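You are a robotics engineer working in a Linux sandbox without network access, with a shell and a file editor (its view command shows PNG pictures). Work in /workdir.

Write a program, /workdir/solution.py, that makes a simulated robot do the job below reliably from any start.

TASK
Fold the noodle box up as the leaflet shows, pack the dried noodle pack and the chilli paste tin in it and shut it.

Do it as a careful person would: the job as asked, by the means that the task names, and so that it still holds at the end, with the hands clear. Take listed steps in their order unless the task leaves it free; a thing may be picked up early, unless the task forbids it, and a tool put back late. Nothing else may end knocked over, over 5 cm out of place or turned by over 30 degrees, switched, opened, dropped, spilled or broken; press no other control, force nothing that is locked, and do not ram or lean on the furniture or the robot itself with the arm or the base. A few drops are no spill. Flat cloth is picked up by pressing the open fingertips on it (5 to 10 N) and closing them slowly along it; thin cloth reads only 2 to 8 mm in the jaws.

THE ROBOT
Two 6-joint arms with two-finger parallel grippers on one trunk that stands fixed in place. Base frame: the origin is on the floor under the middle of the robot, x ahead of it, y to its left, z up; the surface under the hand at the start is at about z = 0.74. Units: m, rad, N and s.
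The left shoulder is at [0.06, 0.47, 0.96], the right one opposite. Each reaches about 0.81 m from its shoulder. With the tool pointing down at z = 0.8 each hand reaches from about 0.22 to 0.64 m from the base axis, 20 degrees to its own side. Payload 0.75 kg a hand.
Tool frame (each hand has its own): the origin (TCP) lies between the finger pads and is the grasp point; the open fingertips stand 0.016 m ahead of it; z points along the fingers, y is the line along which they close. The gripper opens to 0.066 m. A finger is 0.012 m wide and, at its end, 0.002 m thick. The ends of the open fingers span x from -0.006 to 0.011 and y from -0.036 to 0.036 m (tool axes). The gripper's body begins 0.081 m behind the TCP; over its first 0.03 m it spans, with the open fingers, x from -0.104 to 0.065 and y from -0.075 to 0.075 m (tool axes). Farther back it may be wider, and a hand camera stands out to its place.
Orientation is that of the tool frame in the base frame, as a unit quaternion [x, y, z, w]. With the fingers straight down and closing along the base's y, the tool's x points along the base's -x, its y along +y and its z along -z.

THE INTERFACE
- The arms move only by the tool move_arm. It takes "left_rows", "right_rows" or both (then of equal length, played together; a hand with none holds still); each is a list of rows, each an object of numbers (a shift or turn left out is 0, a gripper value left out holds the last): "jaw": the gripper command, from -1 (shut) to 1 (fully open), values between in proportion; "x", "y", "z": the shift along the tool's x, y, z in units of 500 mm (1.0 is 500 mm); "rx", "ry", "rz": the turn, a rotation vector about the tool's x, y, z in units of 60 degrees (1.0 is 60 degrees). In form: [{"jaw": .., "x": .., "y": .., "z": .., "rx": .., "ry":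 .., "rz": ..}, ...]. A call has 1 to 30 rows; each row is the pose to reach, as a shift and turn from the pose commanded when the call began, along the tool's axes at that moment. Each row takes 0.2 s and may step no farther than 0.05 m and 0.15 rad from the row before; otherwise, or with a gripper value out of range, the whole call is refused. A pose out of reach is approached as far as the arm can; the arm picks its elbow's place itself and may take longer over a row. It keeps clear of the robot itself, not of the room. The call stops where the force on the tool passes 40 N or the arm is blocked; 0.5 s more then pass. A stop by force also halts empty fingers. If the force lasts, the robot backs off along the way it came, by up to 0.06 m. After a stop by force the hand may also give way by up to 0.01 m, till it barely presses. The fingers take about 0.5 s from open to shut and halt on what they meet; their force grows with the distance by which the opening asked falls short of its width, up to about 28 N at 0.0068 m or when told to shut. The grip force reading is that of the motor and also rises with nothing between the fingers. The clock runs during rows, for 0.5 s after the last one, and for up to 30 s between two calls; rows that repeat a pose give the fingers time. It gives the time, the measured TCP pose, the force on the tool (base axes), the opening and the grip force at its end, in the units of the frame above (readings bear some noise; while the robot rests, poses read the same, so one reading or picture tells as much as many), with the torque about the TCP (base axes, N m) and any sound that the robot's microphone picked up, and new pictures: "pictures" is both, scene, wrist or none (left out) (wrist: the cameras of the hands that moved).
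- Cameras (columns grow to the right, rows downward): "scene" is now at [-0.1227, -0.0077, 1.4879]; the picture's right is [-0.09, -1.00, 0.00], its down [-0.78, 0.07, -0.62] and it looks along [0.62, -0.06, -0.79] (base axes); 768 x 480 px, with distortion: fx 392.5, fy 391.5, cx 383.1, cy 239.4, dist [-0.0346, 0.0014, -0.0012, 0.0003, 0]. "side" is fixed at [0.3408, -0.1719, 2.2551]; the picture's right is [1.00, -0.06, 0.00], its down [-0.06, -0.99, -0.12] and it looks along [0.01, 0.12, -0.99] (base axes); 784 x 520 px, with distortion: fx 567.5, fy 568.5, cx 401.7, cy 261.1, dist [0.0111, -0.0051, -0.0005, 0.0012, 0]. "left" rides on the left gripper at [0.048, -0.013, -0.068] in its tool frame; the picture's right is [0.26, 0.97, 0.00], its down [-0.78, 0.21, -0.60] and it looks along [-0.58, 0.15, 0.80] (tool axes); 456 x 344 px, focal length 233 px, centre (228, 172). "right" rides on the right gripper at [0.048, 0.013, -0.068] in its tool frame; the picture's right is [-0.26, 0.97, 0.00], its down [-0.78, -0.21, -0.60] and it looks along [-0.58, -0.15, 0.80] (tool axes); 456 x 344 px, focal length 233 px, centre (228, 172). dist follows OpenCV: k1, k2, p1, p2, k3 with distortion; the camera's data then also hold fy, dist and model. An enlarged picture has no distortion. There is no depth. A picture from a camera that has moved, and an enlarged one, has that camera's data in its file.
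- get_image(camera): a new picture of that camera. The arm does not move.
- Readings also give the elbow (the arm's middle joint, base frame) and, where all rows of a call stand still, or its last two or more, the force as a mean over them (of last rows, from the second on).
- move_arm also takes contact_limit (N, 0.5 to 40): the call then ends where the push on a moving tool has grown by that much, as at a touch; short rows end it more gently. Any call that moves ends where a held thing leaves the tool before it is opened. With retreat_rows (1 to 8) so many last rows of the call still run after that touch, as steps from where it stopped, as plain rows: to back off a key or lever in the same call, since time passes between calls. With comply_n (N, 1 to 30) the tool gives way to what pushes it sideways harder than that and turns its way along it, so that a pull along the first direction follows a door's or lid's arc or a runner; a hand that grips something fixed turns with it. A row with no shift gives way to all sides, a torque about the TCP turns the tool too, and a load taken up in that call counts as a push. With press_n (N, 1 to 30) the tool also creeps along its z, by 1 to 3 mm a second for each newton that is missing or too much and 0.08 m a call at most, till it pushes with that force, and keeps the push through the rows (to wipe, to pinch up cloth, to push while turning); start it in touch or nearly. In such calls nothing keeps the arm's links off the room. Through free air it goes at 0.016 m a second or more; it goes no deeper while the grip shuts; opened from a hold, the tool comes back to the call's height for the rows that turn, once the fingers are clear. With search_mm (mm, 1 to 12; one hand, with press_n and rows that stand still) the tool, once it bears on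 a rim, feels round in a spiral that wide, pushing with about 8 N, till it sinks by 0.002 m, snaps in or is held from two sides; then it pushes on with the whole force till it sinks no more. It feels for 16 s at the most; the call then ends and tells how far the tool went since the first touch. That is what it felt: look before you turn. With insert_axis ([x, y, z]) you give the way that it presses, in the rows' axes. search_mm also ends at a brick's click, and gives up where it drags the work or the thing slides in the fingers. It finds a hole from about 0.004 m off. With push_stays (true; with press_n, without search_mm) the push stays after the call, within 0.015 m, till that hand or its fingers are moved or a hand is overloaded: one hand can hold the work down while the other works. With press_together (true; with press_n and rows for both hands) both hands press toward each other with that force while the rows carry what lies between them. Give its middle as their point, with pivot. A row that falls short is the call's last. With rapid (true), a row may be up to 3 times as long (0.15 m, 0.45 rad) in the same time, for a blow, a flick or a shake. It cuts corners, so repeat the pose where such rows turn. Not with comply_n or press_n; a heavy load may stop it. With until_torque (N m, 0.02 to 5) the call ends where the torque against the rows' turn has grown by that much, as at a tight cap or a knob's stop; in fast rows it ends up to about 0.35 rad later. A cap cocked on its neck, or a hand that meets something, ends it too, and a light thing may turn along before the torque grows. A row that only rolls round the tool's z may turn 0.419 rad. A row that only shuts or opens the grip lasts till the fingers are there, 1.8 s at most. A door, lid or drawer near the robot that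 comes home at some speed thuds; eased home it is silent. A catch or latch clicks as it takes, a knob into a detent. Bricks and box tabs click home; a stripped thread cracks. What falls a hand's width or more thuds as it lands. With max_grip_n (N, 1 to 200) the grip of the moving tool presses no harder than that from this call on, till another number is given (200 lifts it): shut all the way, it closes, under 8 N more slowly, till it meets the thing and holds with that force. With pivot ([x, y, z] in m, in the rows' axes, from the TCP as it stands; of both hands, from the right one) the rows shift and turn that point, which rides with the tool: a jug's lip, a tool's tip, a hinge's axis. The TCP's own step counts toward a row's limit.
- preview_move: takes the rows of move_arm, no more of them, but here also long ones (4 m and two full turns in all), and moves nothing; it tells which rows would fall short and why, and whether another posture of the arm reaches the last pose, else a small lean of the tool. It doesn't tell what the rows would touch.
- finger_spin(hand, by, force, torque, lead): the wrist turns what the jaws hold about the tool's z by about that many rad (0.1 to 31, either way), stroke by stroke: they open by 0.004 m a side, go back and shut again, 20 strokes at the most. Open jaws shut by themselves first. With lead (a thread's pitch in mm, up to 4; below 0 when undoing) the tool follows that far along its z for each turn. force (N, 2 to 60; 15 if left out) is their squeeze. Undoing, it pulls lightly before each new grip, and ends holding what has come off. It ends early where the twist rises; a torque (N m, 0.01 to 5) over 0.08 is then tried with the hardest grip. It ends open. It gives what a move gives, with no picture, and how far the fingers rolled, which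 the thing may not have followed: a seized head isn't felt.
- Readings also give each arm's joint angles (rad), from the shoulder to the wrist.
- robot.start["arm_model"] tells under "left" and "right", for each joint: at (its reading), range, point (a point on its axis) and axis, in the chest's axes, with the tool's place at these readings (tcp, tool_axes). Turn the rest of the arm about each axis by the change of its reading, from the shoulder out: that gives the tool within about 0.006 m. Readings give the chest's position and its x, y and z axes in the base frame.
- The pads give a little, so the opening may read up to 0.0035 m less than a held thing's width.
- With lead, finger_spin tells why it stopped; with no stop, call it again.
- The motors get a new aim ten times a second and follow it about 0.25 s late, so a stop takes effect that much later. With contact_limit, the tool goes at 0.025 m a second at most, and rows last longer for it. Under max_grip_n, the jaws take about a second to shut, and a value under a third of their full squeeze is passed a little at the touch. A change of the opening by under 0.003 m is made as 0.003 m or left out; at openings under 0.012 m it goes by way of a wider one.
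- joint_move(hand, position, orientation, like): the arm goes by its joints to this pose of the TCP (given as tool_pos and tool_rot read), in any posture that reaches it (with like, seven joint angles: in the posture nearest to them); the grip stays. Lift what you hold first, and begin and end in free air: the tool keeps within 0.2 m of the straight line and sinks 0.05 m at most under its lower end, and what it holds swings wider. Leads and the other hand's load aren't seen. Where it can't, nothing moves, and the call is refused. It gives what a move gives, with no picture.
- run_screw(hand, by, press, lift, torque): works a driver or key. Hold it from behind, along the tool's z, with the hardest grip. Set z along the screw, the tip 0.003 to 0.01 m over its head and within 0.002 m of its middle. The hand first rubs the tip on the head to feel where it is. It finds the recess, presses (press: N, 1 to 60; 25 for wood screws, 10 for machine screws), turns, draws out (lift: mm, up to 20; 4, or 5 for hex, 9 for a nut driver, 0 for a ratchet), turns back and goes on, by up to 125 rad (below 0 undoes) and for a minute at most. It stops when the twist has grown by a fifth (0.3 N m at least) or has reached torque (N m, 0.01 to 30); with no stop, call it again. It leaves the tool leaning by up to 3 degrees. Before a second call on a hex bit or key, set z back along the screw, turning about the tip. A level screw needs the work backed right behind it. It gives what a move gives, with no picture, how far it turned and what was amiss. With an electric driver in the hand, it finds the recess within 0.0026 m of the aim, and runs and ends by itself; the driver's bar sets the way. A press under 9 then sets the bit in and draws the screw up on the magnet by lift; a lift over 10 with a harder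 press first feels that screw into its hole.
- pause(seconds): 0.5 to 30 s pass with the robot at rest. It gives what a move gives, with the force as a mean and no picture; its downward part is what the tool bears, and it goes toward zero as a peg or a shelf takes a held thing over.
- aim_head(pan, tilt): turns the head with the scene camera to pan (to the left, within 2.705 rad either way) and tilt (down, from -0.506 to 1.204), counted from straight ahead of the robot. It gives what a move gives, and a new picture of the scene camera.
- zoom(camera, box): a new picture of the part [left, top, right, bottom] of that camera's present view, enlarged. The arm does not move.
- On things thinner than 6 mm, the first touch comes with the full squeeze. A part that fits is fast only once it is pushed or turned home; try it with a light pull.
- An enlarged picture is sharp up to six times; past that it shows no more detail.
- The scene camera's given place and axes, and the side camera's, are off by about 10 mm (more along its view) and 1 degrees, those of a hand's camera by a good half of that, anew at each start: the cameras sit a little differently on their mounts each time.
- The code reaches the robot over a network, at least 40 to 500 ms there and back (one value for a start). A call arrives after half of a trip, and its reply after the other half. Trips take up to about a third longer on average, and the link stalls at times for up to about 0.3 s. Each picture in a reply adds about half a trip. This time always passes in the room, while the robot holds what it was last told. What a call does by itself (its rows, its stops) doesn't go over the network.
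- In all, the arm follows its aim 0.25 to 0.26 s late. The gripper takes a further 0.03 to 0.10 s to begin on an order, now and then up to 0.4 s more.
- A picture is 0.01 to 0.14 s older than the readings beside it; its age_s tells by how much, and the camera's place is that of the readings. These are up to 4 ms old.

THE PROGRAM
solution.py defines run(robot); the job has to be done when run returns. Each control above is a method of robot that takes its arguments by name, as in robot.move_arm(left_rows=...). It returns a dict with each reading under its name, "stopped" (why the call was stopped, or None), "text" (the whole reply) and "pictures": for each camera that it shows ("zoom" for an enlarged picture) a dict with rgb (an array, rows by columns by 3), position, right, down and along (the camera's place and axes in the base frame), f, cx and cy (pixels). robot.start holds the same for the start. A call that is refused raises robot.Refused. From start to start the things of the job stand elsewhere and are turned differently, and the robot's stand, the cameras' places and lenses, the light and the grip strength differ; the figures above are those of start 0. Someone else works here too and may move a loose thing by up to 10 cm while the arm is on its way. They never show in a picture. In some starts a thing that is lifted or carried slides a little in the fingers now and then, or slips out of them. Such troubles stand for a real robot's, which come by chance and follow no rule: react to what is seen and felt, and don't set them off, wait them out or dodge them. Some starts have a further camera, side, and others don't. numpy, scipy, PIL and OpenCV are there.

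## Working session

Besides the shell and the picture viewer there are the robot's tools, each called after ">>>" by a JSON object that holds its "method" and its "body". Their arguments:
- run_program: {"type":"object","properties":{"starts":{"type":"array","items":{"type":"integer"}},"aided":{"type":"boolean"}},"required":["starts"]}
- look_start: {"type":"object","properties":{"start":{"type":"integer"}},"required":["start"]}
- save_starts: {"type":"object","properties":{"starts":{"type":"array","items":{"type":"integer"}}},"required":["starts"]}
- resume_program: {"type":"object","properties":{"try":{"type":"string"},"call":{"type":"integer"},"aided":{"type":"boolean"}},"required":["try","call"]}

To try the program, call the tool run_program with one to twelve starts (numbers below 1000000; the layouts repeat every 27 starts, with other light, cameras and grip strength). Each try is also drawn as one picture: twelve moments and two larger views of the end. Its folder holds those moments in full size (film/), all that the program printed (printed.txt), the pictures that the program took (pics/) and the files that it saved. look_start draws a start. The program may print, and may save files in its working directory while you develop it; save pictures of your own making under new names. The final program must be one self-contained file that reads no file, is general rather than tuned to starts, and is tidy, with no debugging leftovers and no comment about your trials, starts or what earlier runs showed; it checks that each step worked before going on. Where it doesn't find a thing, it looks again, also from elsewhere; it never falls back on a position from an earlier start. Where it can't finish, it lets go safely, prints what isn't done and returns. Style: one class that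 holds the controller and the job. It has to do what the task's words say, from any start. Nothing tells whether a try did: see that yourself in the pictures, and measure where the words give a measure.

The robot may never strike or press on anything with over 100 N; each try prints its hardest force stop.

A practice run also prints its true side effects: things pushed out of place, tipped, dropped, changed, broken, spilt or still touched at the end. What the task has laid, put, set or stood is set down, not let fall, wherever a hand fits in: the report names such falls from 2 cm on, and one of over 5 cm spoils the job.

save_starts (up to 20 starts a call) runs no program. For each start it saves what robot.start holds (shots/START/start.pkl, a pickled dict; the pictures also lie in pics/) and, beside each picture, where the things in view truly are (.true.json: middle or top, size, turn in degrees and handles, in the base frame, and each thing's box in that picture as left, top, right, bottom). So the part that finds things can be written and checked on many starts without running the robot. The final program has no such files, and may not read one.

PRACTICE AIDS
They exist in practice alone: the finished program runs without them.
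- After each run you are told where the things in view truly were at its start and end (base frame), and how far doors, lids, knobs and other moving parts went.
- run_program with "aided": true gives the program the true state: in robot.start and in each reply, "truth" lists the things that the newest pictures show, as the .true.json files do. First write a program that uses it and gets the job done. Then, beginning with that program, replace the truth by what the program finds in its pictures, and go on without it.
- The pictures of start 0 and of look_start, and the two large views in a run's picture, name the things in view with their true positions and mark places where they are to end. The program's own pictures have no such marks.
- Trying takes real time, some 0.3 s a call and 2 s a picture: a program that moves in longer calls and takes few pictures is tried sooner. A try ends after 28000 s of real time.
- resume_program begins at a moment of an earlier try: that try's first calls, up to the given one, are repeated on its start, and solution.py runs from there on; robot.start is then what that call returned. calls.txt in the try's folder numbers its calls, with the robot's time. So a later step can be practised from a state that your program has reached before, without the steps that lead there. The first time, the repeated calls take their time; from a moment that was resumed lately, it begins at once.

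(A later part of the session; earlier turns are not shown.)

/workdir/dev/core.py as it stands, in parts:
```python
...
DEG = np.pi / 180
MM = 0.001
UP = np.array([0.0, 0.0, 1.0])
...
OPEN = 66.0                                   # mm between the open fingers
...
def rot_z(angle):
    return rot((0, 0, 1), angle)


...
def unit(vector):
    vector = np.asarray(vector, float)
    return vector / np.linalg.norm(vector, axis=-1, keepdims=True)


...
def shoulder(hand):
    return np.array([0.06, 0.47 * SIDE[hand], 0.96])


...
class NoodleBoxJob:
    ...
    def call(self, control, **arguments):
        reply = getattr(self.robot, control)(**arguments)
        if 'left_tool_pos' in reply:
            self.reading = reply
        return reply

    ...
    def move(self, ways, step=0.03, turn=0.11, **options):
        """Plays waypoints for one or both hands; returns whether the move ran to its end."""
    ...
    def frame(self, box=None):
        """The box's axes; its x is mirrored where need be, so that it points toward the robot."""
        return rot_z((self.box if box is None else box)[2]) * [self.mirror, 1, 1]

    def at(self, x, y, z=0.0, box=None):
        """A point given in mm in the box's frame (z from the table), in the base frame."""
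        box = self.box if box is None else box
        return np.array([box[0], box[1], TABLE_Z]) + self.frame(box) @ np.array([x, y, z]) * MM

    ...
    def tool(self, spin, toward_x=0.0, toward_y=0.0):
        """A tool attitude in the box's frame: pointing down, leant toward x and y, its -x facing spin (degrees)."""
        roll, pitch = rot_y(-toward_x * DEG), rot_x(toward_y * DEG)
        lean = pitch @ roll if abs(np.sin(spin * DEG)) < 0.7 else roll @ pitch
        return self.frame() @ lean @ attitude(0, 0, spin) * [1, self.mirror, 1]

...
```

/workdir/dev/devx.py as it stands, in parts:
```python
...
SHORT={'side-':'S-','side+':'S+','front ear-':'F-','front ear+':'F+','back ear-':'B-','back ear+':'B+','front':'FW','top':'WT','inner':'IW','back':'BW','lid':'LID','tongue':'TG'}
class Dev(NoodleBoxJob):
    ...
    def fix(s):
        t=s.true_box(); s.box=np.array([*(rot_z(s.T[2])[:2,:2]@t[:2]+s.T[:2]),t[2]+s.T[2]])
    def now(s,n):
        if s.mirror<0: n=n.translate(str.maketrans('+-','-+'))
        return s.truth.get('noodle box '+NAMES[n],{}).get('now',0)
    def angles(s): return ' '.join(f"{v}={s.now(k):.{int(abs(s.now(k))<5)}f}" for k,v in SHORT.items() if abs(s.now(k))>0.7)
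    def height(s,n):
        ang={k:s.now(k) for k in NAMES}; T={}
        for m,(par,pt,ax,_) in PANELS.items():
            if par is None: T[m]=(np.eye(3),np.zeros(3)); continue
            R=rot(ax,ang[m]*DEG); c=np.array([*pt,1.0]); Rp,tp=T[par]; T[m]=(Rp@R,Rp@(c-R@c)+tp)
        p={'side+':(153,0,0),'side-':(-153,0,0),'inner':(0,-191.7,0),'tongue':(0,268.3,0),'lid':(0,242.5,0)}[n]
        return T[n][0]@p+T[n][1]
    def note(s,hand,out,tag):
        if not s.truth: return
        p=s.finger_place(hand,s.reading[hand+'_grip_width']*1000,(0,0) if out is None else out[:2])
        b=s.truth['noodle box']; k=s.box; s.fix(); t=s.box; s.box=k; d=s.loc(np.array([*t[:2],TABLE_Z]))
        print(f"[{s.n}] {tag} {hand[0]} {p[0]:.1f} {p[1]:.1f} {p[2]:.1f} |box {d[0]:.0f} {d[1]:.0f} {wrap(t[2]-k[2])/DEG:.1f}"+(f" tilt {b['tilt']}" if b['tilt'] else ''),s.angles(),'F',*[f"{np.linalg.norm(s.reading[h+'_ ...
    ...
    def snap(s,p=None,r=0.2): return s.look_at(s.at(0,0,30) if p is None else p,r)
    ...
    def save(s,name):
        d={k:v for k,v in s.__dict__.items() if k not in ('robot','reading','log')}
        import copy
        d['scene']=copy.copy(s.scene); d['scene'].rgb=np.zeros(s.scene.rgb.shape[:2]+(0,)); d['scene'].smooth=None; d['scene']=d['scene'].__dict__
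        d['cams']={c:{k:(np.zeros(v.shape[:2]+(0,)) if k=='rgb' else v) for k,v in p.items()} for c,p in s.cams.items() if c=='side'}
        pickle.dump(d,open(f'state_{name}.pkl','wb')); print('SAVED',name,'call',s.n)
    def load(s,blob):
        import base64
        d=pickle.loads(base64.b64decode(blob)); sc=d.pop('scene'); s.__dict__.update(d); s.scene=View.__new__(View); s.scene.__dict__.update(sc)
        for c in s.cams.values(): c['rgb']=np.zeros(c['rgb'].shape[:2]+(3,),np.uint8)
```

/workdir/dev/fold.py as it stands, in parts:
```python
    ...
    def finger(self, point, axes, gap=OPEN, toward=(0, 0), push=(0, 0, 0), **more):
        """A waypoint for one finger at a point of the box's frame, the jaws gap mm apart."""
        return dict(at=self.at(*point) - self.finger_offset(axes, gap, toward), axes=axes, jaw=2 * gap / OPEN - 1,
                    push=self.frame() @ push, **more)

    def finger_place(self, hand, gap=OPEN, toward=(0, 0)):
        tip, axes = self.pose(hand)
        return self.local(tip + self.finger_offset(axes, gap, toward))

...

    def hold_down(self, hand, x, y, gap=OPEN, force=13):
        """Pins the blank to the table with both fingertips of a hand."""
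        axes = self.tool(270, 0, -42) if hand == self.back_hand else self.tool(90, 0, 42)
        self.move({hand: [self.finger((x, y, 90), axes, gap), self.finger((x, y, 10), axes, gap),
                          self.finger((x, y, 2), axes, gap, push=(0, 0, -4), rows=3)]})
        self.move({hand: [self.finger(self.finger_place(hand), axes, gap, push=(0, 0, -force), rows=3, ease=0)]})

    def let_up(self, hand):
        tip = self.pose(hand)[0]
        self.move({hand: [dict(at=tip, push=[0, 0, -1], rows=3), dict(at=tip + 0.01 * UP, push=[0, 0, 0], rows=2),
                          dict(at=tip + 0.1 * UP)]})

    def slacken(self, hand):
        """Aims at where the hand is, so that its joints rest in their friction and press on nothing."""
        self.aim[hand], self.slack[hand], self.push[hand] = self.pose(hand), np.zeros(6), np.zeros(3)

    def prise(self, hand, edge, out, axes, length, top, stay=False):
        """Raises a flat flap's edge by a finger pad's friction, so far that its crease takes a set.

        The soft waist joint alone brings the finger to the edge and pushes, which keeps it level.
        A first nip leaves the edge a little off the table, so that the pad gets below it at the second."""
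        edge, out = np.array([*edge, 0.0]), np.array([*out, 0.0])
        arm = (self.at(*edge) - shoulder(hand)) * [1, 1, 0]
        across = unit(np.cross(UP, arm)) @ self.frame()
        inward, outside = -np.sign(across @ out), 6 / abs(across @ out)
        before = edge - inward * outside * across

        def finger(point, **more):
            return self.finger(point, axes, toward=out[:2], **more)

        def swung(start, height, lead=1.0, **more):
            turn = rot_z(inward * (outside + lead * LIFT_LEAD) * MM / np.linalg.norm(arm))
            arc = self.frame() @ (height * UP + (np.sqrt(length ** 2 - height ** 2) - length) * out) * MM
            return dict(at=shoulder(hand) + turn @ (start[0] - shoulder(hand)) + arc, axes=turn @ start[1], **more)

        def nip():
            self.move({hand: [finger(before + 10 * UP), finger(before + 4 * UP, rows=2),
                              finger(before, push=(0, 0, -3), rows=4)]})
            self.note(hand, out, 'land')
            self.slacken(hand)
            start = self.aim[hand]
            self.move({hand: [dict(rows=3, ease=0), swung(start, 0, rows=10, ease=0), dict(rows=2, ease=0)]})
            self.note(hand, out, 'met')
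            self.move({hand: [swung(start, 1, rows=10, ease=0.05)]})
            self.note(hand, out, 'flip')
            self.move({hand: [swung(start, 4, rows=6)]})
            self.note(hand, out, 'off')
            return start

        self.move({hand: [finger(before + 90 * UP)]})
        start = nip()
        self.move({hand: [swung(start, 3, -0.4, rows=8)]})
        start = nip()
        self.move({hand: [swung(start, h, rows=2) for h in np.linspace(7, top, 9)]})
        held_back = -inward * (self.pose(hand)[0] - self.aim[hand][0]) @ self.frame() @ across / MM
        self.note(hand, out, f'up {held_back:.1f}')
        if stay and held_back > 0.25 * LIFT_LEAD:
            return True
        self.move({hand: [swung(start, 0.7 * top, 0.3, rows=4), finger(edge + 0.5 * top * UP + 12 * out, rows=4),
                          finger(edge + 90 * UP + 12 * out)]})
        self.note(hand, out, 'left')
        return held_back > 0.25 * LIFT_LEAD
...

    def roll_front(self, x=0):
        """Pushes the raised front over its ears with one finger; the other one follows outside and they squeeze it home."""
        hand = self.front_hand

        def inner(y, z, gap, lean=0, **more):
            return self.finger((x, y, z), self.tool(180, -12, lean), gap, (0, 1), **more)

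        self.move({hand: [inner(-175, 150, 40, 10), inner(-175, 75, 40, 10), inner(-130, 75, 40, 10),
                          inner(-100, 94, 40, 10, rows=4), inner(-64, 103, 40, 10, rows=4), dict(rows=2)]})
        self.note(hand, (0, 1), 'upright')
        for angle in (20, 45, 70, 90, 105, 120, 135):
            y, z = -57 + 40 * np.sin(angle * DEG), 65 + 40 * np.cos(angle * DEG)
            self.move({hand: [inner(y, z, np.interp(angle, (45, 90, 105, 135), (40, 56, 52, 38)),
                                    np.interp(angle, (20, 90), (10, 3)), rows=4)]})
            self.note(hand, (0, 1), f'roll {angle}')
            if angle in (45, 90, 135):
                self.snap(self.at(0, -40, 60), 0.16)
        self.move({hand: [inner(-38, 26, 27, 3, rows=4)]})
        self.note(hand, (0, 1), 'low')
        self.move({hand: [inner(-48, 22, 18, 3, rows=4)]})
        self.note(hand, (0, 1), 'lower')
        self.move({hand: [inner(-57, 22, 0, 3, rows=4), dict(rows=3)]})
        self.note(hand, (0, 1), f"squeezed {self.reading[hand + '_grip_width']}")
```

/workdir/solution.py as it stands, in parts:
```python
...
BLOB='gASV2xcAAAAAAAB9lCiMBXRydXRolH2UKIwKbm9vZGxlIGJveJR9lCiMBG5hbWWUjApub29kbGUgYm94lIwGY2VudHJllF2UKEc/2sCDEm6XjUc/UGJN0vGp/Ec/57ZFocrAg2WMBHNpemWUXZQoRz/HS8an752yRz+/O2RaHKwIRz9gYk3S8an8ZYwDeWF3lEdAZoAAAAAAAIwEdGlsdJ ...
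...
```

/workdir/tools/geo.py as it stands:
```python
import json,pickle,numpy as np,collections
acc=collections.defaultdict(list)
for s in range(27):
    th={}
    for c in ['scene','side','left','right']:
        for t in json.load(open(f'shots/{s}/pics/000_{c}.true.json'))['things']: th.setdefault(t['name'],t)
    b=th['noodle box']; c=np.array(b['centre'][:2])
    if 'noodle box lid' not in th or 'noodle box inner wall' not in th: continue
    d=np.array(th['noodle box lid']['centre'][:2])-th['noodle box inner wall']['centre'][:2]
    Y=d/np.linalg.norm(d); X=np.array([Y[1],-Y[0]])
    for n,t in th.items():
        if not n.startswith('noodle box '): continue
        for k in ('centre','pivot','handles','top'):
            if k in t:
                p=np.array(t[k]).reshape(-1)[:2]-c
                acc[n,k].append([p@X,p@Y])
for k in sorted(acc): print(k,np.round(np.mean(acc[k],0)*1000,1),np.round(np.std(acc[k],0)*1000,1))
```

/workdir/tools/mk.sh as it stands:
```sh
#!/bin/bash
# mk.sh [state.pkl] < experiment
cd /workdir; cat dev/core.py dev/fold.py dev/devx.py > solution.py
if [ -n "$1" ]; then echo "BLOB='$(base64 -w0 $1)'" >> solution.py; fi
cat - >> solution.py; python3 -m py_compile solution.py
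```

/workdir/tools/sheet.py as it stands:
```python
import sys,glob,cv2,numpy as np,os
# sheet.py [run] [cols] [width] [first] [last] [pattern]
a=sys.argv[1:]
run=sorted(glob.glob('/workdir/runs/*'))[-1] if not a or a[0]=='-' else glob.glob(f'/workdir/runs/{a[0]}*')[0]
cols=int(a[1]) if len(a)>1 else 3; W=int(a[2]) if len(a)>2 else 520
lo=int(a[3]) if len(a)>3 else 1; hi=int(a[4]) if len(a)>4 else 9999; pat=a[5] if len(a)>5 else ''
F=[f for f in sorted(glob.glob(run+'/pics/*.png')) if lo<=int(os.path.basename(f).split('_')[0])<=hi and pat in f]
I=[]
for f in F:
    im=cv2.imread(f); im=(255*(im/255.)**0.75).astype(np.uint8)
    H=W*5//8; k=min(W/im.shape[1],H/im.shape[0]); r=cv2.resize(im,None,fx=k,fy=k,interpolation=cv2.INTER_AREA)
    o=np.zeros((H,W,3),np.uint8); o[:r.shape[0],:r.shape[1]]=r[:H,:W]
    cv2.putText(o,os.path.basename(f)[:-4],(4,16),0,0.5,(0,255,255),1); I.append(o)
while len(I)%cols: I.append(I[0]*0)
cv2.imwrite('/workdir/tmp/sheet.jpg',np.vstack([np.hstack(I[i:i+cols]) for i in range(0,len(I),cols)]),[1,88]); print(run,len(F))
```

View /workdir/tmp/sheet.jpg

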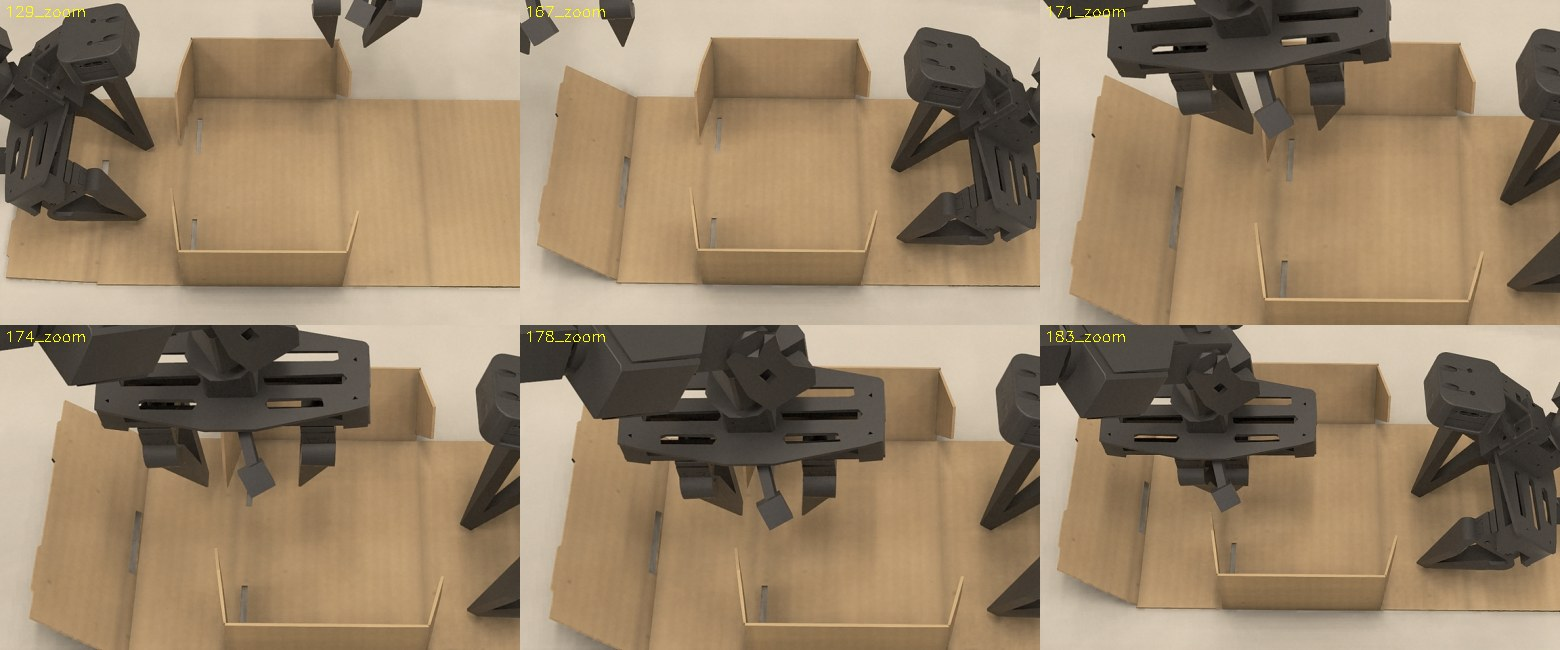

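```bash
cd /workdir; python3 - <<'E'
s=open('dev/fold.py').read()
s=s[:s.index("    def roll_front")]
s+='''    def roll_front(self, x=0):
        """Pushes the raised front over its ears with one finger; the other one follows outside and they squeeze it home."""
        hand = self.front_hand

        def inner(y, z, gap, lean=0, **more):
            return self.finger((x, y, z), self.tool(180, -12, lean), gap, (0, 1), **more)

        def round_foot(angle, radius, **more):
            return inner(-61 - radius * np.cos(angle * DEG), radius * np.sin(angle * DEG), 40, 12, **more)

        self.move({hand: [inner(-200, 150, 40, 12), inner(-200, 42, 40, 12), round_foot(23, 106, rows=6)]})
        self.note(hand, (0, 1), 'under')
        for angle in (40, 60, 80, 95):
            self.move({hand: [round_foot(angle, np.interp(angle, (23, 60, 95), (106, 102, 100)), rows=4)]})
            self.note(hand, (0, 1), f'up {angle}')
        for angle in (45, 70, 90, 105, 120, 135):
            y, z = -57 + 40 * np.sin(angle * DEG), 65 + 40 * np.cos(angle * DEG)
            self.move({hand: [inner(y, z, np.interp(angle, (45, 90, 105, 135), (40, 56, 52, 38)),
                                    np.interp(angle, (20, 90), (12, 3)), rows=4)]})
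            self.note(hand, (0, 1), f'roll {angle}')
            if angle in (45, 90, 135):
                self.snap(self.at(0, -40, 60), 0.16)
        self.move({hand: [inner(-38, 26, 27, 3, rows=4)]})
        self.note(hand, (0, 1), 'low')
        self.move({hand: [inner(-48, 22, 18, 3, rows=4)]})
        self.note(hand, (0, 1), 'lower')
        self.move({hand: [inner(-57, 22, 0, 3, rows=4), dict(rows=3)]})
        self.note(hand, (0, 1), f"squeezed {self.reading[hand + '_grip_width']}")
'''
open('dev/fold.py','w').write(s)
s=open('dev/devx.py').read()
s=s.replace('''    def angles(s): return ' '.join(f"{v}={s.now(k):.{int(abs(s.now(k))<5)}f}" for k,v in SHORT.items() if abs(s.now(k))>0.7)''',
'''    def angles(s):
        old=s.__dict__.setdefault('old',{}); o=[]
        for k,v in SHORT.items():
            a=s.now(k)
            if abs(a-old.get(k,0))>1.2: o.append(f"{v}={a:.{int(abs(a)<5)}f}"); old[k]=a
        return ' '.join(o)''')
s=s.replace("sc=d.pop('scene');","sc=d.pop('scene'); d.pop('old',0);")
open('dev/devx.py','w').write(s)
E
cat > tmp/e.py <<'E'
def run(robot):
    s=Dev(robot); s.load(BLOB); s.fix()
    A,B=s.front_hand,s.back_hand
    s.let_up(A); s.move({A:[s.finger((-10,-200,120),s.tool(180,-12,9),toward=(0,-1))]})
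    s.hold_down(B,0,42,30); s.fix(); s.save('held')
    axes=s.tool(180,-12,9)
    for k in range(4):
        ok=s.prise(A,(-10,-191.7),(0,-1),axes,125,25,True)
        if ok: break
        s.fix()
    else: return
    p=s.finger_place(A,toward=(0,-1)); x=p[0]
    f=lambda a,r,**m: s.finger((x,-61.2-r*np.cos(a*DEG),r*np.sin(a*DEG)),axes,toward=(0,-1),**m)
    for a,r in ((18,118),(26,120),(36,122),(48,123),(60,123),(75,123)):
        s.move({A:[f(a,r,rows=4)]}); s.note(A,(0,-1),'carry')
    s.move({A:[f(55,123),f(40,125),f(35,150),f(50,190)]}); s.note(A,(0,-1),'free'); s.fix(); s.snap(); s.save('raised')
    s.roll_front()
    s.snap(); s.save('rolled')
E
tools/mk.sh runs/030_start6/state_bears.pkl < tmp/e.py; python3 tools/dry.py runs/030_start6/state_bears.pkl
```

```text
!! 122 ['roll_front'] arms: 18 finger/d405
!! 123 ['roll_front'] arms: 10 finger/d405
!! 124 ['roll_front'] arms: 5 rail/d405
!! 125 ['roll_front'] arms: 2 rail/d405
!! 126 ['roll_front'] arms: 1 rail/d405
!! 128 ['roll_front'] arms: 3 rail/d405
!! 129 ['roll_front'] arms: 6 rail/d405
```

```bash
cd /workdir; python3 - <<'E'
s=open('dev/fold.py').read()
s=s.replace("def hold_down(self, hand, x, y, gap=OPEN, force=13):","def hold_down(self, hand, x, y, gap=OPEN, force=13, lean=42):")
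s=s.replace("self.tool(270, 0, -42) if hand == self.back_hand else self.tool(90, 0, 42)","self.tool(270, 0, -lean) if hand == self.back_hand else self.tool(90, 0, lean)")
open('dev/fold.py','w').write(s)
E
sed -i 's/hold_down(B,0,42,30)/hold_down(B,0,45,30,13,45)/' tmp/e.py
tools/mk.sh runs/030_start6/state_bears.pkl < tmp/e.py; python3 tools/dry.py runs/030_start6/state_bears.pkl
```

```text
!! 123 ['roll_front'] arms: 17 finger/d405
!! 124 ['roll_front'] arms: 11 rail/d405
!! 125 ['roll_front'] arms: 9 rail/d405
!! 126 ['roll_front'] arms: 8 rail/d405
!! 128 ['roll_front'] arms: 10 rail/d405
!! 129 ['roll_front'] arms: 13 rail/d405
```

>>> {"method": "resume_program", "body": {"try": "030_start6", "call": 93, "aided": true}}

```text
start 6: the program ran to its end; ended at 407 s after 52 calls; force stops 0; side effects: noodle box is still touched; picture: runs/032_start6/film.png
truly, at the start (base frame, m): noodle box middle [0.42, -0.045, 0.741], turned 170.0 degrees; dried noodle pack middle [0.367, 0.402, 0.749], turned 80.0 degrees; noodle box inside top [0.419, -0.047, 0.742], turned 170.0 degrees; chilli paste tin middle [0.459, -0.44, 0.748], turned -48.0 degrees; noodle box right front ear middle [0.314, 0.061, 0.741], turned to -0.0 degrees (shut 90.0, open 0.0); noodle box lid middle [0.389, -0.226, 0.741], turned to 0.0 degrees (shut 90.0, open 0.0); noodle box front wall middle [0.435, 0.046, 0.741], turned to -0.0 degrees (shut 90.0, open 0.0); noodle box wall top middle [0.441, 0.081, 0.741], turned to -0.0 degrees (shut 90.0, open 0.0); noodle box inner wall middle [0.447, 0.115, 0.741], turned to -0.0 degrees (shut 90.0, open 0.0); noodle box right side middle [0.299, -0.024, 0.741], turned to 0.0 degrees (shut 90.0, open 0.0); noodle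 box lid tongue middle [0.377, -0.296, 0.741], turned to 0.0 degrees (shut 90.0, open 0.0); noodle box back wall middle [0.404, -0.137, 0.741], turned to -0.0 degrees (shut 90.0, open 0.0); noodle box right back ear middle [0.28, -0.097, 0.741], turned to 0.0 degrees (shut 90.0, open 0.0); noodle box left back ear middle [0.535, -0.14, 0.741], turned to 0.0 degrees (shut 90.0, open 0.0); noodle box left front ear middle [0.554, 0.02, 0.741], turned to -0.0 degrees (shut 90.0, open 0.0); noodle box left side middle [0.54, -0.065, 0.741], turned to 0.0 degrees (shut 90.0, open 0.0)
truly, at the end (base frame, m): noodle box middle [0.419, -0.002, 0.741], turned 179.0 degrees; dried noodle pack middle [0.367, 0.402, 0.749], turned 80.0 degrees; noodle box inside top [0.419, -0.004, 0.742], turned 179.0 degrees; chilli paste tin middle [0.459, -0.44, 0.748], turned -48.0 degrees; noodle box back wall middle [0.418, -0.095, 0.741], turned to 0.2 degrees (shut 90.0, open 0.0); noodle box right back ear middle [0.337, -0.064, 0.781], turned to 74.9 degrees (shut 90.0, open 0.0); noodle box left back ear middle [0.502, -0.065, 0.781], turned to 76.1 degrees (shut 90.0, open 0.0); noodle box right side middle [0.324, -0.001, 0.772], turned to 81.4 degrees (shut 90.0, open 0.0); noodle box inner wall middle [0.421, 0.16, 0.742], turned to 0.9 degrees (shut 90.0, open 0.0); noodle box left side middle [0.516, -0.003, 0.772], turned to 79.2 degrees (shut 90.0, open 0.0); noodle box wall top middle [0.421, 0.126, 0.741], turned to 0.9 degrees (shut 90.0, open 0.0); noodle box right front ear middle [0.351, 0.062, 0.775], turned to 81.1 degrees (shut 90.0, open 0.0); noodle box lid middle [0.418, -0.186, 0.741], turned to -0.1 degrees (shut 90.0, open 0.0); noodle box left front ear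 middle [0.49, 0.061, 0.776], turned to 79.9 degrees (shut 90.0, open 0.0); noodle box front wall middle [0.42, 0.091, 0.741], turned to 0.1 degrees (shut 90.0, open 0.0); noodle box lid tongue middle [0.417, -0.256, 0.741], turned to 0.9 degrees (shut 90.0, open 0.0)
truly, parts that move: noodle box right front ear turns from 90 (shut) to 0 (open) degrees: -0 at the start, -0 to 81.2 on the way, 81.1 at the end; noodle box lid turns from 90 (shut) to 0 (open) degrees: 0 at the start, -0.1 to 0 on the way, -0.1 at the end; noodle box front wall turns from 90 (shut) to 0 (open) degrees: -0 at the start, -0.1 to 0.6 on the way, 0.1 at the end; noodle box wall top turns from 90 (shut) to 0 (open) degrees: -0 at the start, -0 to 1 on the way, 0.9 at the end; noodle box inner wall turns from 90 (shut) to 0 (open) degrees: -0 at the start, -0.1 to 0.9 on the way, 0.9 at the end; noodle box right side turns from 90 (shut) to 0 (open) degrees: 0 at the start, 0 to 81.5 on the way, 81.4 at the end; noodle box lid tongue turns from 90 (shut) to 0 (open) degrees: 0 at the start, 0 to 1 on the way, 0.9 at the end; noodle box back wall turns from 90 (shut) to 0 (open) degrees: -0 at the start, -0.1 to 0.2 on the way, 0.2 at the end
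SAVED held call 97
[99] land l -15.1 -199.6 2.0 |box 0 0 0.0 S-=79 S+=82 F-=80 F+=81 B-=76 B+=75 F 21 17
[100] met l -6.7 -189.5 2.3 |box 0 0 0.0  F 5 19
[101] flip l -4.2 -189.4 2.2 |box 0 0 -0.3  F 5 19
[102] off l -4.6 -189.3 3.9 |box 0 0 -0.3  F 9 18
[104] land l -16.0 -198.1 2.2 |box -0 1 -0.3  F 17 18
[105] met l -9.5 -189.0 2.3 |box -0 1 -0.3  F 5 18
[106] flip l -5.7 -188.8 2.1 |box -0 1 -0.3  F 8 20
[107] off l -5.7 -188.6 4.4 |box -0 1 -0.5  F 9 20
[108] up -0.3 l -0.0 -173.9 27.5 |box -0 1 -0.5  F 5 19
[109] left l -8.3 -204.1 89.9 |box -0 1 -0.5  F 6 19
[111] land l -11.3 -198.2 2.1 |box 0 0 0.2  F 13 18
[112] met l -2.9 -189.6 2.0 |box 0 0 0.2  F 4 19
[113] flip l -1.2 -189.5 2.2 |box 0 0 0.2  F 6 20
[114] off l -0.3 -189.5 4.4 |box 0 0 0.2  F 9 19
[116] land l -16.5 -195.5 2.1 |box 0 0 0.2  F 12 18
[117] met l -11.0 -189.2 2.3 |box 0 0 0.2  F 6 20
[118] flip l -7.3 -189.2 2.2 |box -0 1 0.2  F 7 19
[119] off l -7.3 -188.9 3.7 |box -1 1 0.2  F 9 21
[120] up 0.4 l -1.1 -171.8 27.2 |box -1 1 0.2  F 5 19
[121] left l -10.6 -201.6 89.8 |box -1 1 0.2  F 5 19
[123] land l -13.0 -199.9 2.2 |box 0 0 0.0  F 14 17
[124] met l -5.2 -189.9 2.1 |box 0 0 -0.2  F 4 20
[125] flip l -3.1 -189.7 2.2 |box 0 0 -0.2  F 6 21
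[126] off l -2.7 -189.7 3.9 |box 0 0 -0.2  F 9 20
[128] land l -14.0 -196.3 2.3 |box 0 0 -0.2  F 10 20
[129] met l -8.2 -189.6 2.5 |box 0 0 -0.2  F 5 22
[130] flip l -6.3 -189.3 2.3 |box 0 0 -0.3  F 6 20
[131] off l -5.4 -189.2 2.7 |box 0 0 -0.2  F 8 21
[132] up 0.7 l 1.6 -173.2 27.0 |box 0 0 -0.2  F 6 19
[133] left l -12.5 -203.2 88.0 |box 0 0 -0.2  F 5 21
[135] land l -12.5 -199.2 2.3 |box 0 0 0.0  F 16 18
[136] met l -4.0 -189.3 2.3 |box 0 0 0.0  F 6 20
[137] flip l -1.5 -189.3 2.2 |box 0 0 0.0  F 10 21
[138] off l -0.6 -189.2 4.7 |box 0 0 0.0  F 7 20
[140] land l -16.7 -197.7 2.1 |box 0 0 0.0  F 10 19
[141] met l -9.9 -189.1 2.3 |box 0 0 0.0  F 4 21
[142] flip l -7.1 -189.1 2.1 |box -0 1 0.0  F 7 20
[143] off l -6.6 -189.2 3.0 |box -0 1 -0.1  F 7 20
[144] up 0.6 l -1.4 -174.2 27.3 |box -0 1 -0.1  F 6 20
[145] left l -9.7 -203.6 90.1 |box -0 1 -0.1  F 5 20
```

```bash
cd /workdir; cat > tmp/nip.py <<'E'
def nip(s,hand,edge,out,axes,gap,toward,name,length,lead=19,top=12,flip=10,pics=False,start_out=8):
    edge,out=np.array([*edge,0.0]),np.array([*out,0.0])
    arm=(s.at(*edge)-shoulder(hand))*[1,1,0]; across=unit(np.cross(UP,arm))@s.frame()
    inward,outside=-np.sign(across@out),start_out/abs(across@out); before=edge-inward*outside*across
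    f=lambda p,**m: s.finger(p,axes,gap,toward,**m)
    def swung(start,height,k=1.0,**more):
        turn=rot_z(inward*(outside+k*lead)*MM/np.linalg.norm(arm))
        arc=s.frame()@(height*UP+(np.sqrt(length**2-height**2)-length)*out)*MM
        return dict(at=shoulder(hand)+turn@(start[0]-shoulder(hand))+arc,axes=turn@start[1],**more)
    h0=s.height(name)[2]
    s.move({hand:[f(before+20*UP),f(before+10*UP),f(before+4*UP,rows=2),f(before,push=(0,0,-3),rows=4)]})
    p0=s.finger_place(hand,gap,toward)
    s.slacken(hand); start=s.aim[hand]
    s.move({hand:[dict(rows=3,ease=0),swung(start,0,rows=10,ease=0),dict(rows=2,ease=0)]})
    p1=s.finger_place(hand,gap,toward); h1=s.height(name)[2]
    if pics: s.snap(s.at(*edge),0.04); s.call('zoom',camera=hand,box=[130,110,330,260])
    s.move({hand:([swung(start,1,rows=flip,ease=0.5/flip)] if flip else [])+[swung(start,top,rows=8 if flip else 3),dict(rows=2)]})
    p2=s.finger_place(hand,gap,toward); h2=s.height(name)[2]
    s.move({hand:[swung(start,3,-0.6,rows=5),f(before+20*UP+5*out)]})
    return f"h {h0:.1f}>{h1:.1f}>{h2:.1f} (met {(p1-edge)@out:.1f} dz {p1[2]-p0[2]:.1f})"
def flatten(s,hand,p,axes,gap,toward):
    s.move({hand:[s.finger((*p,20),axes,gap,toward),s.finger((*p,2),axes,gap,toward,push=(0,0,-4),rows=3),dict(rows=2),s.finger((*p,20),axes,gap,toward,rows=3)]})
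E
cat tmp/nip.py - > tmp/e.py <<'E'
def run(robot):
    s=Dev(robot); s.load(BLOB); s.fix()
    A,B=s.front_hand,s.back_hand
    V=[('pad',9,-12,0,10),('pad',9,-12,20,10),('pad',9,-12,-20,10),('pad',5,0,0,10),('pad',9,-12,0,0),('pad',20,-12,0,10),
       ('out',-4,0,0,10),('out',-4,-12,0,10),('out',-4,-12,20,10),('out',-4,-12,-20,10),('out',8,0,0,10),('out',-4,0,0,0),('out',-4,0,90,10),('out',-4,0,-90,10)]
    for i,(k,a,b,c,flip) in enumerate(V):
        axes=s.tool(180,b,a)@rot_z(c*DEG); gap=OPEN if k=='pad' else 0
        s.move({A:[s.finger((-10,-200,30),axes,gap,(0,-1))]})
        flatten(s,A,(-10,-184),axes,gap,(0,-1)); o=[]
        for r in range(3):
            s.fix(); o.append(nip(s,A,(-10,-191.7),(0,-1),axes,gap,(0,-1),'inner',125,flip=flip,pics=(r==0 and i in (0,6)),start_out=7 if k=='pad' else 10 if abs(c)<50 else 13))
        print(k,a,b,c,flip,' | '.join(o))
E
tools/mk.sh runs/032_start6/state_held.pkl < tmp/e.py
```

```text
(no output)
```

>>> {"method": "resume_program", "body": {"try": "032_start6", "call": 97, "aided": true}}

```text
start 6: the program ran to its end; ended at 839 s after 200 calls; force stops 0; side effects: noodle box is still touched; picture: runs/033_start6/film.png
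truly, at the start (base frame, m): noodle box middle [0.42, -0.045, 0.741], turned 170.0 degrees; dried noodle pack middle [0.367, 0.402, 0.749], turned 80.0 degrees; noodle box inside top [0.419, -0.047, 0.742], turned 170.0 degrees; chilli paste tin middle [0.459, -0.44, 0.748], turned -48.0 degrees; noodle box right front ear middle [0.314, 0.061, 0.741], turned to -0.0 degrees (shut 90.0, open 0.0); noodle box lid middle [0.389, -0.226, 0.741], turned to 0.0 degrees (shut 90.0, open 0.0); noodle box front wall middle [0.435, 0.046, 0.741], turned to -0.0 degrees (shut 90.0, open 0.0); noodle box wall top middle [0.441, 0.081, 0.741], turned to -0.0 degrees (shut 90.0, open 0.0); noodle box inner wall middle [0.447, 0.115, 0.741], turned to -0.0 degrees (shut 90.0, open 0.0); noodle box right side middle [0.299, -0.024, 0.741], turned to 0.0 degrees (shut 90.0, open 0.0); noodle box lid tongue middle [0.377, -0.296, 0.741], turned to 0.0 degrees (shut 90.0, open 0.0); noodle box back wall middle [0.404, -0.137, 0.741], turned to -0.0 degrees (shut 90.0, open 0.0); noodle box right back ear middle [0.28, -0.097, 0.741], turned to 0.0 degrees (shut 90.0, open 0.0); noodle box left back ear middle [0.535, -0.14, 0.741], turned to 0.0 degrees (shut 90.0, open 0.0); noodle box left front ear middle [0.554, 0.02, 0.741], turned to -0.0 degrees (shut 90.0, open 0.0); noodle box left side middle [0.54, -0.065, 0.741], turned to 0.0 degrees (shut 90.0, open 0.0)
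truly, at the end (base frame, m): noodle box middle [0.419, -0.004, 0.741], turned -177.0 degrees; dried noodle pack middle [0.367, 0.402, 0.749], turned 80.0 degrees; noodle box inside top [0.419, -0.006, 0.742], turned -177.0 degrees; chilli paste tin middle [0.459, -0.44, 0.748], turned -48.0 degrees; noodle box back wall middle [0.424, -0.097, 0.741], turned to 0.3 degrees (shut 90.0, open 0.0); noodle box inner wall middle [0.41, 0.158, 0.743], turned to 0.8 degrees (shut 90.0, open 0.0); noodle box right back ear middle [0.34, -0.071, 0.781], turned to 74.5 degrees (shut 90.0, open 0.0); noodle box left back ear middle [0.505, -0.062, 0.781], turned to 75.7 degrees (shut 90.0, open 0.0); noodle box wall top middle [0.412, 0.124, 0.742], turned to 0.6 degrees (shut 90.0, open 0.0); noodle box right side middle [0.323, -0.009, 0.772], turned to 81.0 degrees (shut 90.0, open 0.0); noodle box left side middle [0.515, 0.002, 0.771], turned to 78.8 degrees (shut 90.0, open 0.0); noodle box front wall middle [0.413, 0.089, 0.741], turned to 0.4 degrees (shut 90.0, open 0.0); noodle box lid middle [0.429, -0.187, 0.741], turned to -0.4 degrees (shut 90.0, open 0.0); noodle box right front ear middle [0.346, 0.056, 0.776], turned to 80.6 degrees (shut 90.0, open 0.0); noodle box left front ear middle [0.485, 0.064, 0.776], turned to 79.4 degrees (shut 90.0, open 0.0); noodle box lid tongue middle [0.432, -0.258, 0.741], turned to 0.6 degrees (shut 90.0, open 0.0)
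truly, parts that move: noodle box right front ear turns from 90 (shut) to 0 (open) degrees: -0 at the start, -0 to 81.2 on the way, 80.6 at the end; noodle box lid turns from 90 (shut) to 0 (open) degrees: 0 at the start, -0.4 to 0 on the way, -0.4 at the end; noodle box front wall turns from 90 (shut) to 0 (open) degrees: -0 at the start, -0.1 to 4.3 on the way, 0.4 at the end; noodle box wall top turns from 90 (shut) to 0 (open) degrees: -0 at the start, -0.1 to 6.4 on the way, 0.6 at the end; noodle box inner wall turns from 90 (shut) to 0 (open) degrees: -0 at the start, -0.1 to 6.5 on the way, 0.8 at the end; noodle box right side turns from 90 (shut) to 0 (open) degrees: 0 at the start, 0 to 81.5 on the way, 81 at the end; noodle box lid tongue turns from 90 (shut) to 0 (open) degrees: 0 at the start, 0 to 1 on the way, 0.6 at the end; noodle box back wall turns from 90 (shut) to 0 (open) degrees: -0 at the start, -0.1 to 0.3 on the way, 0.3 at the end
pad 9 -12 0 10 h -0.2>-0.2>1.8 (met -2.5 dz 0.4) | h 1.8>1.6>1.6 (met -1.7 dz 0.4) | h 1.6>1.5>1.2 (met -1.9 dz 0.1)
pad 9 -12 20 10 h 0.0>0.0>0.0 (met -1.1 dz 0.4) | h 0.0>-0.2>-0.2 (met -1.0 dz 0.6) | h -0.2>-0.2>-0.2 (met -0.1 dz 0.3)
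pad 9 -12 -20 10 h 0.0>0.0>10.5 (met -1.8 dz -0.1) | h 2.4>2.4>13.1 (met -2.2 dz 0.2) | h 3.3>3.3>15.0 (met -2.2 dz 0.3)
pad 5 0 0 10 h 0.0>0.0>9.6 (met -1.9 dz 0.3) | h 3.5>3.1>13.6 (met -2.2 dz 0.4) | h 3.8>3.7>14.1 (met -2.3 dz 0.3)
pad 9 -12 0 0 h 0.0>0.2>0.5 (met -2.4 dz 0.3) | h 0.5>0.5>2.2 (met -1.4 dz 0.0) | h 2.2>1.7>3.5 (met -1.3 dz 0.1)
pad 20 -12 0 10 h 0.0>0.0>1.8 (met -1.4 dz 0.5) | h 1.8>1.6>11.9 (met -1.6 dz -0.1) | h 3.3>3.5>17.6 (met -2.3 dz 0.1)
out -4 0 0 10 h -0.3>-0.2>2.5 (met -0.3 dz 0.1) | h 2.5>2.5>12.4 (met 1.0 dz 0.1) | h 3.3>3.5>13.3 (met 1.5 dz -0.0)
out -4 -12 0 10 h -0.2>0.0>3.2 (met -0.5 dz 0.1) | h 3.2>2.1>3.3 (met 0.4 dz 0.2) | h 3.3>3.0>14.7 (met 0.7 dz 0.2)
out -4 -12 20 10 h -0.2>-0.2>-0.1 (met 1.0 dz 1.0) | h -0.1>-0.2>0.0 (met 2.0 dz 0.9) | h 0.0>-0.1>-0.0 (met 1.8 dz 0.6)
out -4 -12 -20 10 h -0.1>0.0>2.8 (met 0.3 dz -0.2) | h 2.8>2.6>13.8 (met 1.6 dz 0.4) | h 3.0>3.2>11.2 (met 1.8 dz 0.2)
out 8 0 0 10 h 0.0>0.0>1.9 (met -0.2 dz 0.1) | h 1.9>1.9>11.3 (met 0.1 dz 0.1) | h 3.3>3.3>14.1 (met 0.6 dz 0.1)
out -4 0 0 0 h -0.2>0.0>2.9 (met 0.1 dz 0.0) | h 2.9>2.6>12.4 (met 1.6 dz -0.0) | h 3.3>2.9>12.0 (met 1.3 dz 0.4)
out -4 0 90 10 h -0.2>-0.2>4.0 (met -0.3 dz 0.1) | h 2.9>2.9>13.0 (met 0.5 dz 0.1) | h 3.3>3.3>13.5 (met 0.7 dz 0.3)
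out -4 0 -90 10 h -0.3>-0.2>7.9 (met 1.1 dz 0.2) | h 2.4>2.2>12.1 (met 1.2 dz 0.4) | h 3.3>3.4>14.6 (met 0.8 dz 0.1)
```

```bash
cd /workdir; python3 - <<'E'
s=open('dev/fold.py').read()
s=s.replace("""            self.move({hand: [swung(start, 4, rows=6)]})
            self.note(hand, out, 'off')
""","""            self.move({hand: [swung(start, 8, rows=8)]})
            self.note(hand, out, 'off')
""")
s=s.replace("np.linspace(7, top, 9)","np.linspace(11, top, 8)")
s=s.replace("""            self.note(hand, out, 'land')
""","").replace("""            self.note(hand, out, 'met')
            self.move({hand: [swung(start, 1, rows=10, ease=0.05)]})
            self.note(hand, out, 'flip')
            self.move({hand: [swung(start, 8, rows=8)]})
""","""            self.move({hand: [swung(start, 1, rows=10, ease=0.05), swung(start, 8, rows=8)]})
""")
s=s.replace("""        before = edge - inward * outside * across
""","""        before = edge - inward * outside * across
        axes = max((axes @ rot_z(turn * DEG) for turn in (-18, 18)), key=lambda a: abs(a[2, 1]))
""")
s=s.replace("""        A first nip""","""        The finger is turned so that its lowest corner leads, which meets the edge square.
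        A first nip""")
open('dev/fold.py','w').write(s)
E
cat > tmp/e.py <<'E'
def run(robot):
    s=Dev(robot); s.load(BLOB); s.fix()
    A,B=s.front_hand,s.back_hand
    axes=s.tool(180,-10,9)
    for k in range(4):
        ok=s.prise(A,(-10,-191.7),(0,-1),axes,125,25,True)
        if ok: break
        s.fix()
    else: return
    axes=s.aim[A][1]
    p=s.finger_place(A,toward=(0,-1)); x=p[0]
    f=lambda a,r,**m: s.finger((x,-61.2-r*np.cos(a*DEG),r*np.sin(a*DEG)),axes,toward=(0,-1),**m)
    for a,r in ((18,116),(26,119),(36,121),(48,122),(60,122),(75,122)):
        s.move({A:[f(a,r,rows=4)]}); s.note(A,(0,-1),'carry')
    s.move({A:[f(55,122),f(40,125),f(35,150),f(50,190)]}); s.note(A,(0,-1),'free'); s.fix(); s.snap(); s.save('raised')
    s.roll_front()
    s.snap(); s.save('rolled')
E
tools/mk.sh runs/032_start6/state_held.pkl < tmp/e.py
```

```text
(no output)
```

>>> {"method": "resume_program", "body": {"try": "032_start6", "call": 97, "aided": true}}

```text
start 6: the program ran to its end; ended at 346 s after 35 calls; force stops 1, the hardest at 48 N; side effects: noodle box is still touched; noodle box roll is still touched; noodle box inner is still touched; picture: runs/034_start6/film.png
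truly, at the start (base frame, m): noodle box middle [0.42, -0.045, 0.741], turned 170.0 degrees; dried noodle pack middle [0.367, 0.402, 0.749], turned 80.0 degrees; noodle box inside top [0.419, -0.047, 0.742], turned 170.0 degrees; chilli paste tin middle [0.459, -0.44, 0.748], turned -48.0 degrees; noodle box right front ear middle [0.314, 0.061, 0.741], turned to -0.0 degrees (shut 90.0, open 0.0); noodle box lid middle [0.389, -0.226, 0.741], turned to 0.0 degrees (shut 90.0, open 0.0); noodle box front wall middle [0.435, 0.046, 0.741], turned to -0.0 degrees (shut 90.0, open 0.0); noodle box wall top middle [0.441, 0.081, 0.741], turned to -0.0 degrees (shut 90.0, open 0.0); noodle box inner wall middle [0.447, 0.115, 0.741], turned to -0.0 degrees (shut 90.0, open 0.0); noodle box right side middle [0.299, -0.024, 0.741], turned to 0.0 degrees (shut 90.0, open 0.0); noodle box lid tongue middle [0.377, -0.296, 0.741], turned to 0.0 degrees (shut 90.0, open 0.0); noodle box back wall middle [0.404, -0.137, 0.741], turned to -0.0 degrees (shut 90.0, open 0.0); noodle box right back ear middle [0.28, -0.097, 0.741], turned to 0.0 degrees (shut 90.0, open 0.0); noodle box left back ear middle [0.535, -0.14, 0.741], turned to 0.0 degrees (shut 90.0, open 0.0); noodle box left front ear middle [0.554, 0.02, 0.741], turned to -0.0 degrees (shut 90.0, open 0.0); noodle box left side middle [0.54, -0.065, 0.741], turned to 0.0 degrees (shut 90.0, open 0.0)
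truly, at the end (base frame, m): noodle box middle [0.425, -0.006, 0.741], turned 177.0 degrees; dried noodle pack middle [0.367, 0.402, 0.749], turned 80.0 degrees; noodle box inside top [0.425, -0.008, 0.742], turned 177.0 degrees; chilli paste tin middle [0.459, -0.44, 0.748], turned -48.0 degrees; noodle box wall top middle [0.428, 0.045, 0.806], turned to 25.1 degrees (shut 90.0, open 0.0); noodle box inner wall middle [0.426, 0.013, 0.803], turned to 68.4 degrees (shut 90.0, open 0.0); noodle box back wall middle [0.42, -0.099, 0.741], turned to 0.1 degrees (shut 90.0, open 0.0); noodle box front wall middle [0.429, 0.052, 0.772], turned to 97.3 degrees (shut 90.0, open 0.0); noodle box left front ear middle [0.502, 0.035, 0.776], turned to 118.7 degrees (shut 90.0, open 0.0); noodle box right back ear middle [0.338, -0.063, 0.781], turned to 74.9 degrees (shut 90.0, open 0.0); noodle box left back ear middle [0.505, -0.073, 0.781], turned to 76.1 degrees (shut 90.0, open 0.0); noodle box right front ear middle [0.354, 0.044, 0.776], turned to 119.5 degrees (shut 90.0, open 0.0); noodle box right side middle [0.328, 0.0, 0.771], turned to 77.7 degrees (shut 90.0, open 0.0); noodle box left side middle [0.523, -0.012, 0.771], turned to 77.4 degrees (shut 90.0, open 0.0); noodle box lid middle [0.414, -0.189, 0.741], turned to -0.0 degrees (shut 90.0, open 0.0); noodle box lid tongue middle [0.41, -0.26, 0.741], turned to 1.0 degrees (shut 90.0, open 0.0)
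truly, parts that move: noodle box right front ear turns from 90 (shut) to 0 (open) degrees: -0 at the start, -0 to 119.9 on the way, 119.5 at the end; noodle box lid turns from 90 (shut) to 0 (open) degrees: 0 at the start, -0.3 to 0 on the way, -0 at the end; noodle box front wall turns from 90 (shut) to 0 (open) degrees: -0 at the start, -0 to 97.5 on the way, 97.3 at the end; noodle box wall top turns from 90 (shut) to 0 (open) degrees: -0 at the start, -0 to 36.9 on the way, 25.1 at the end; noodle box inner wall turns from 90 (shut) to 0 (open) degrees: -0 at the start, -0.1 to 72.1 on the way, 68.4 at the end; noodle box right side turns from 90 (shut) to 0 (open) degrees: 0 at the start, 0 to 81.5 on the way, 77.7 at the end; noodle box lid tongue turns from 90 (shut) to 0 (open) degrees: 0 at the start, 0 to 1 on the way, 1 at the end; noodle box back wall turns from 90 (shut) to 0 (open) degrees: -0 at the start, -0.1 to 0.3 on the way, 0.1 at the end
[101] off l -6.1 -188.9 9.3 |box 0 0 0.0 S-=79 S+=81 F-=80 F+=81 B-=76 B+=75 FW=2.3 WT=1.4 F 7 18
[105] off l -6.2 -187.6 9.6 |box -0 1 0.0 WT=2.6 IW=2.2 F 8 20
[106] up 14.2 l -6.2 -184.2 26.6 |box -0 1 0.0 FW=6 WT=8 IW=7 F 5 20
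[107] carry l -8.5 -180.6 33.8 |box -1 2 -0.3 WT=11 IW=10 F 7 20
[108] carry l -9.2 -173.3 52.5 |box -1 2 -0.5 FW=14 F 5 20
[109] carry l -8.5 -164.0 70.4 |box -1 2 -0.5 FW=23 F 5 19
[110] carry l -8.3 -147.2 89.8 |box -1 2 -0.5 FW=33 WT=13 IW=12 F 6 19
[111] carry l -9.0 -125.8 105.8 |box -1 2 -0.5 FW=47 WT=11 IW=10 F 10 20
[112] carry l -9.3 -96.3 118.9 |box -1 2 -0.5 S-=78 S+=80 F-=83 F+=84 FW=64 WT=9 IW=8 F 10 20
[113] free l -6.7 -184.4 145.2 |box -1 2 -0.5 F-=80 F+=82 FW=27 WT=1.0 IW=1.1 F 5 20
SAVED raised call 114
[115] under l -11.4 -180.3 40.9 |box -3 3 -1.7 FW=25 F 20 23
[116] up 40 l -11.5 -147.7 73.0 |box -4 3 -2.0 FW=27 WT=19 IW=21 F 4 22
[117] up 60 l -5.2 -115.4 91.5 |box -4 3 -2.0 FW=42 WT=23 IW=23 F 7 21
[118] up 80 l -3.8 -80.6 100.5 |box -4 3 -2.0 F-=82 F+=83 FW=64 WT=20 IW=18 F 10 20
[119] up 95 l -3.4 -54.0 101.0 |box -4 3 -2.0 S-=75 S+=78 F-=87 F+=88 FW=82 WT=17 IW=16 F 10 21
[120] roll 45 l -3.0 -30.8 94.7 |box -4 3 -2.0 F-=110 F+=114 FW=96 WT=19 F 11 21
[122] roll 70 l -2.7 -18.8 83.9 |box -4 3 -2.0 F-=112 WT=37 IW=24 F 10 20
[123] roll 90 l -2.8 -13.7 72.9 |box -4 3 -2.0 F-=116 F+=118 FW=97 WT=35 IW=45 F 12 21
[125] roll 105 l -2.9 -14.4 68.1 |box -4 3 -2.0 WT=26 IW=64 F 17 20
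[126] roll 120 l -3.0 -15.2 67.3 |box -4 3 -2.0 F-=115 WT=22 IW=70 F 21 19
[127] roll 135 l -3.4 -14.9 66.7 |box -4 3 -2.0  F 28 20
   TXT 129 stopped in row 4 (left hand): the force on the tool passed its limit at 48 N (the readings are from after the stop); the commanded pose is now the measured one
[129] low l -3.9 -15.5 67.6 |box -5 3 -2.3 IW=72 F 3 1
[130] lower l -7.5 -22.5 68.0 |box -6 5 -3.0 S-=77 F-=119 F+=120 WT=27 IW=66 F 31 1
[131] squeezed 0.0192 l -7.4 -23.9 67.8 |box -6 5 -3.0 WT=25 IW=68 F 24 1
SAVED rolled call 132
```

```bash
cd /workdir; python3 tools/sheet.py - 3 520 134
```

```text
/workdir/runs/034_start6 5
```

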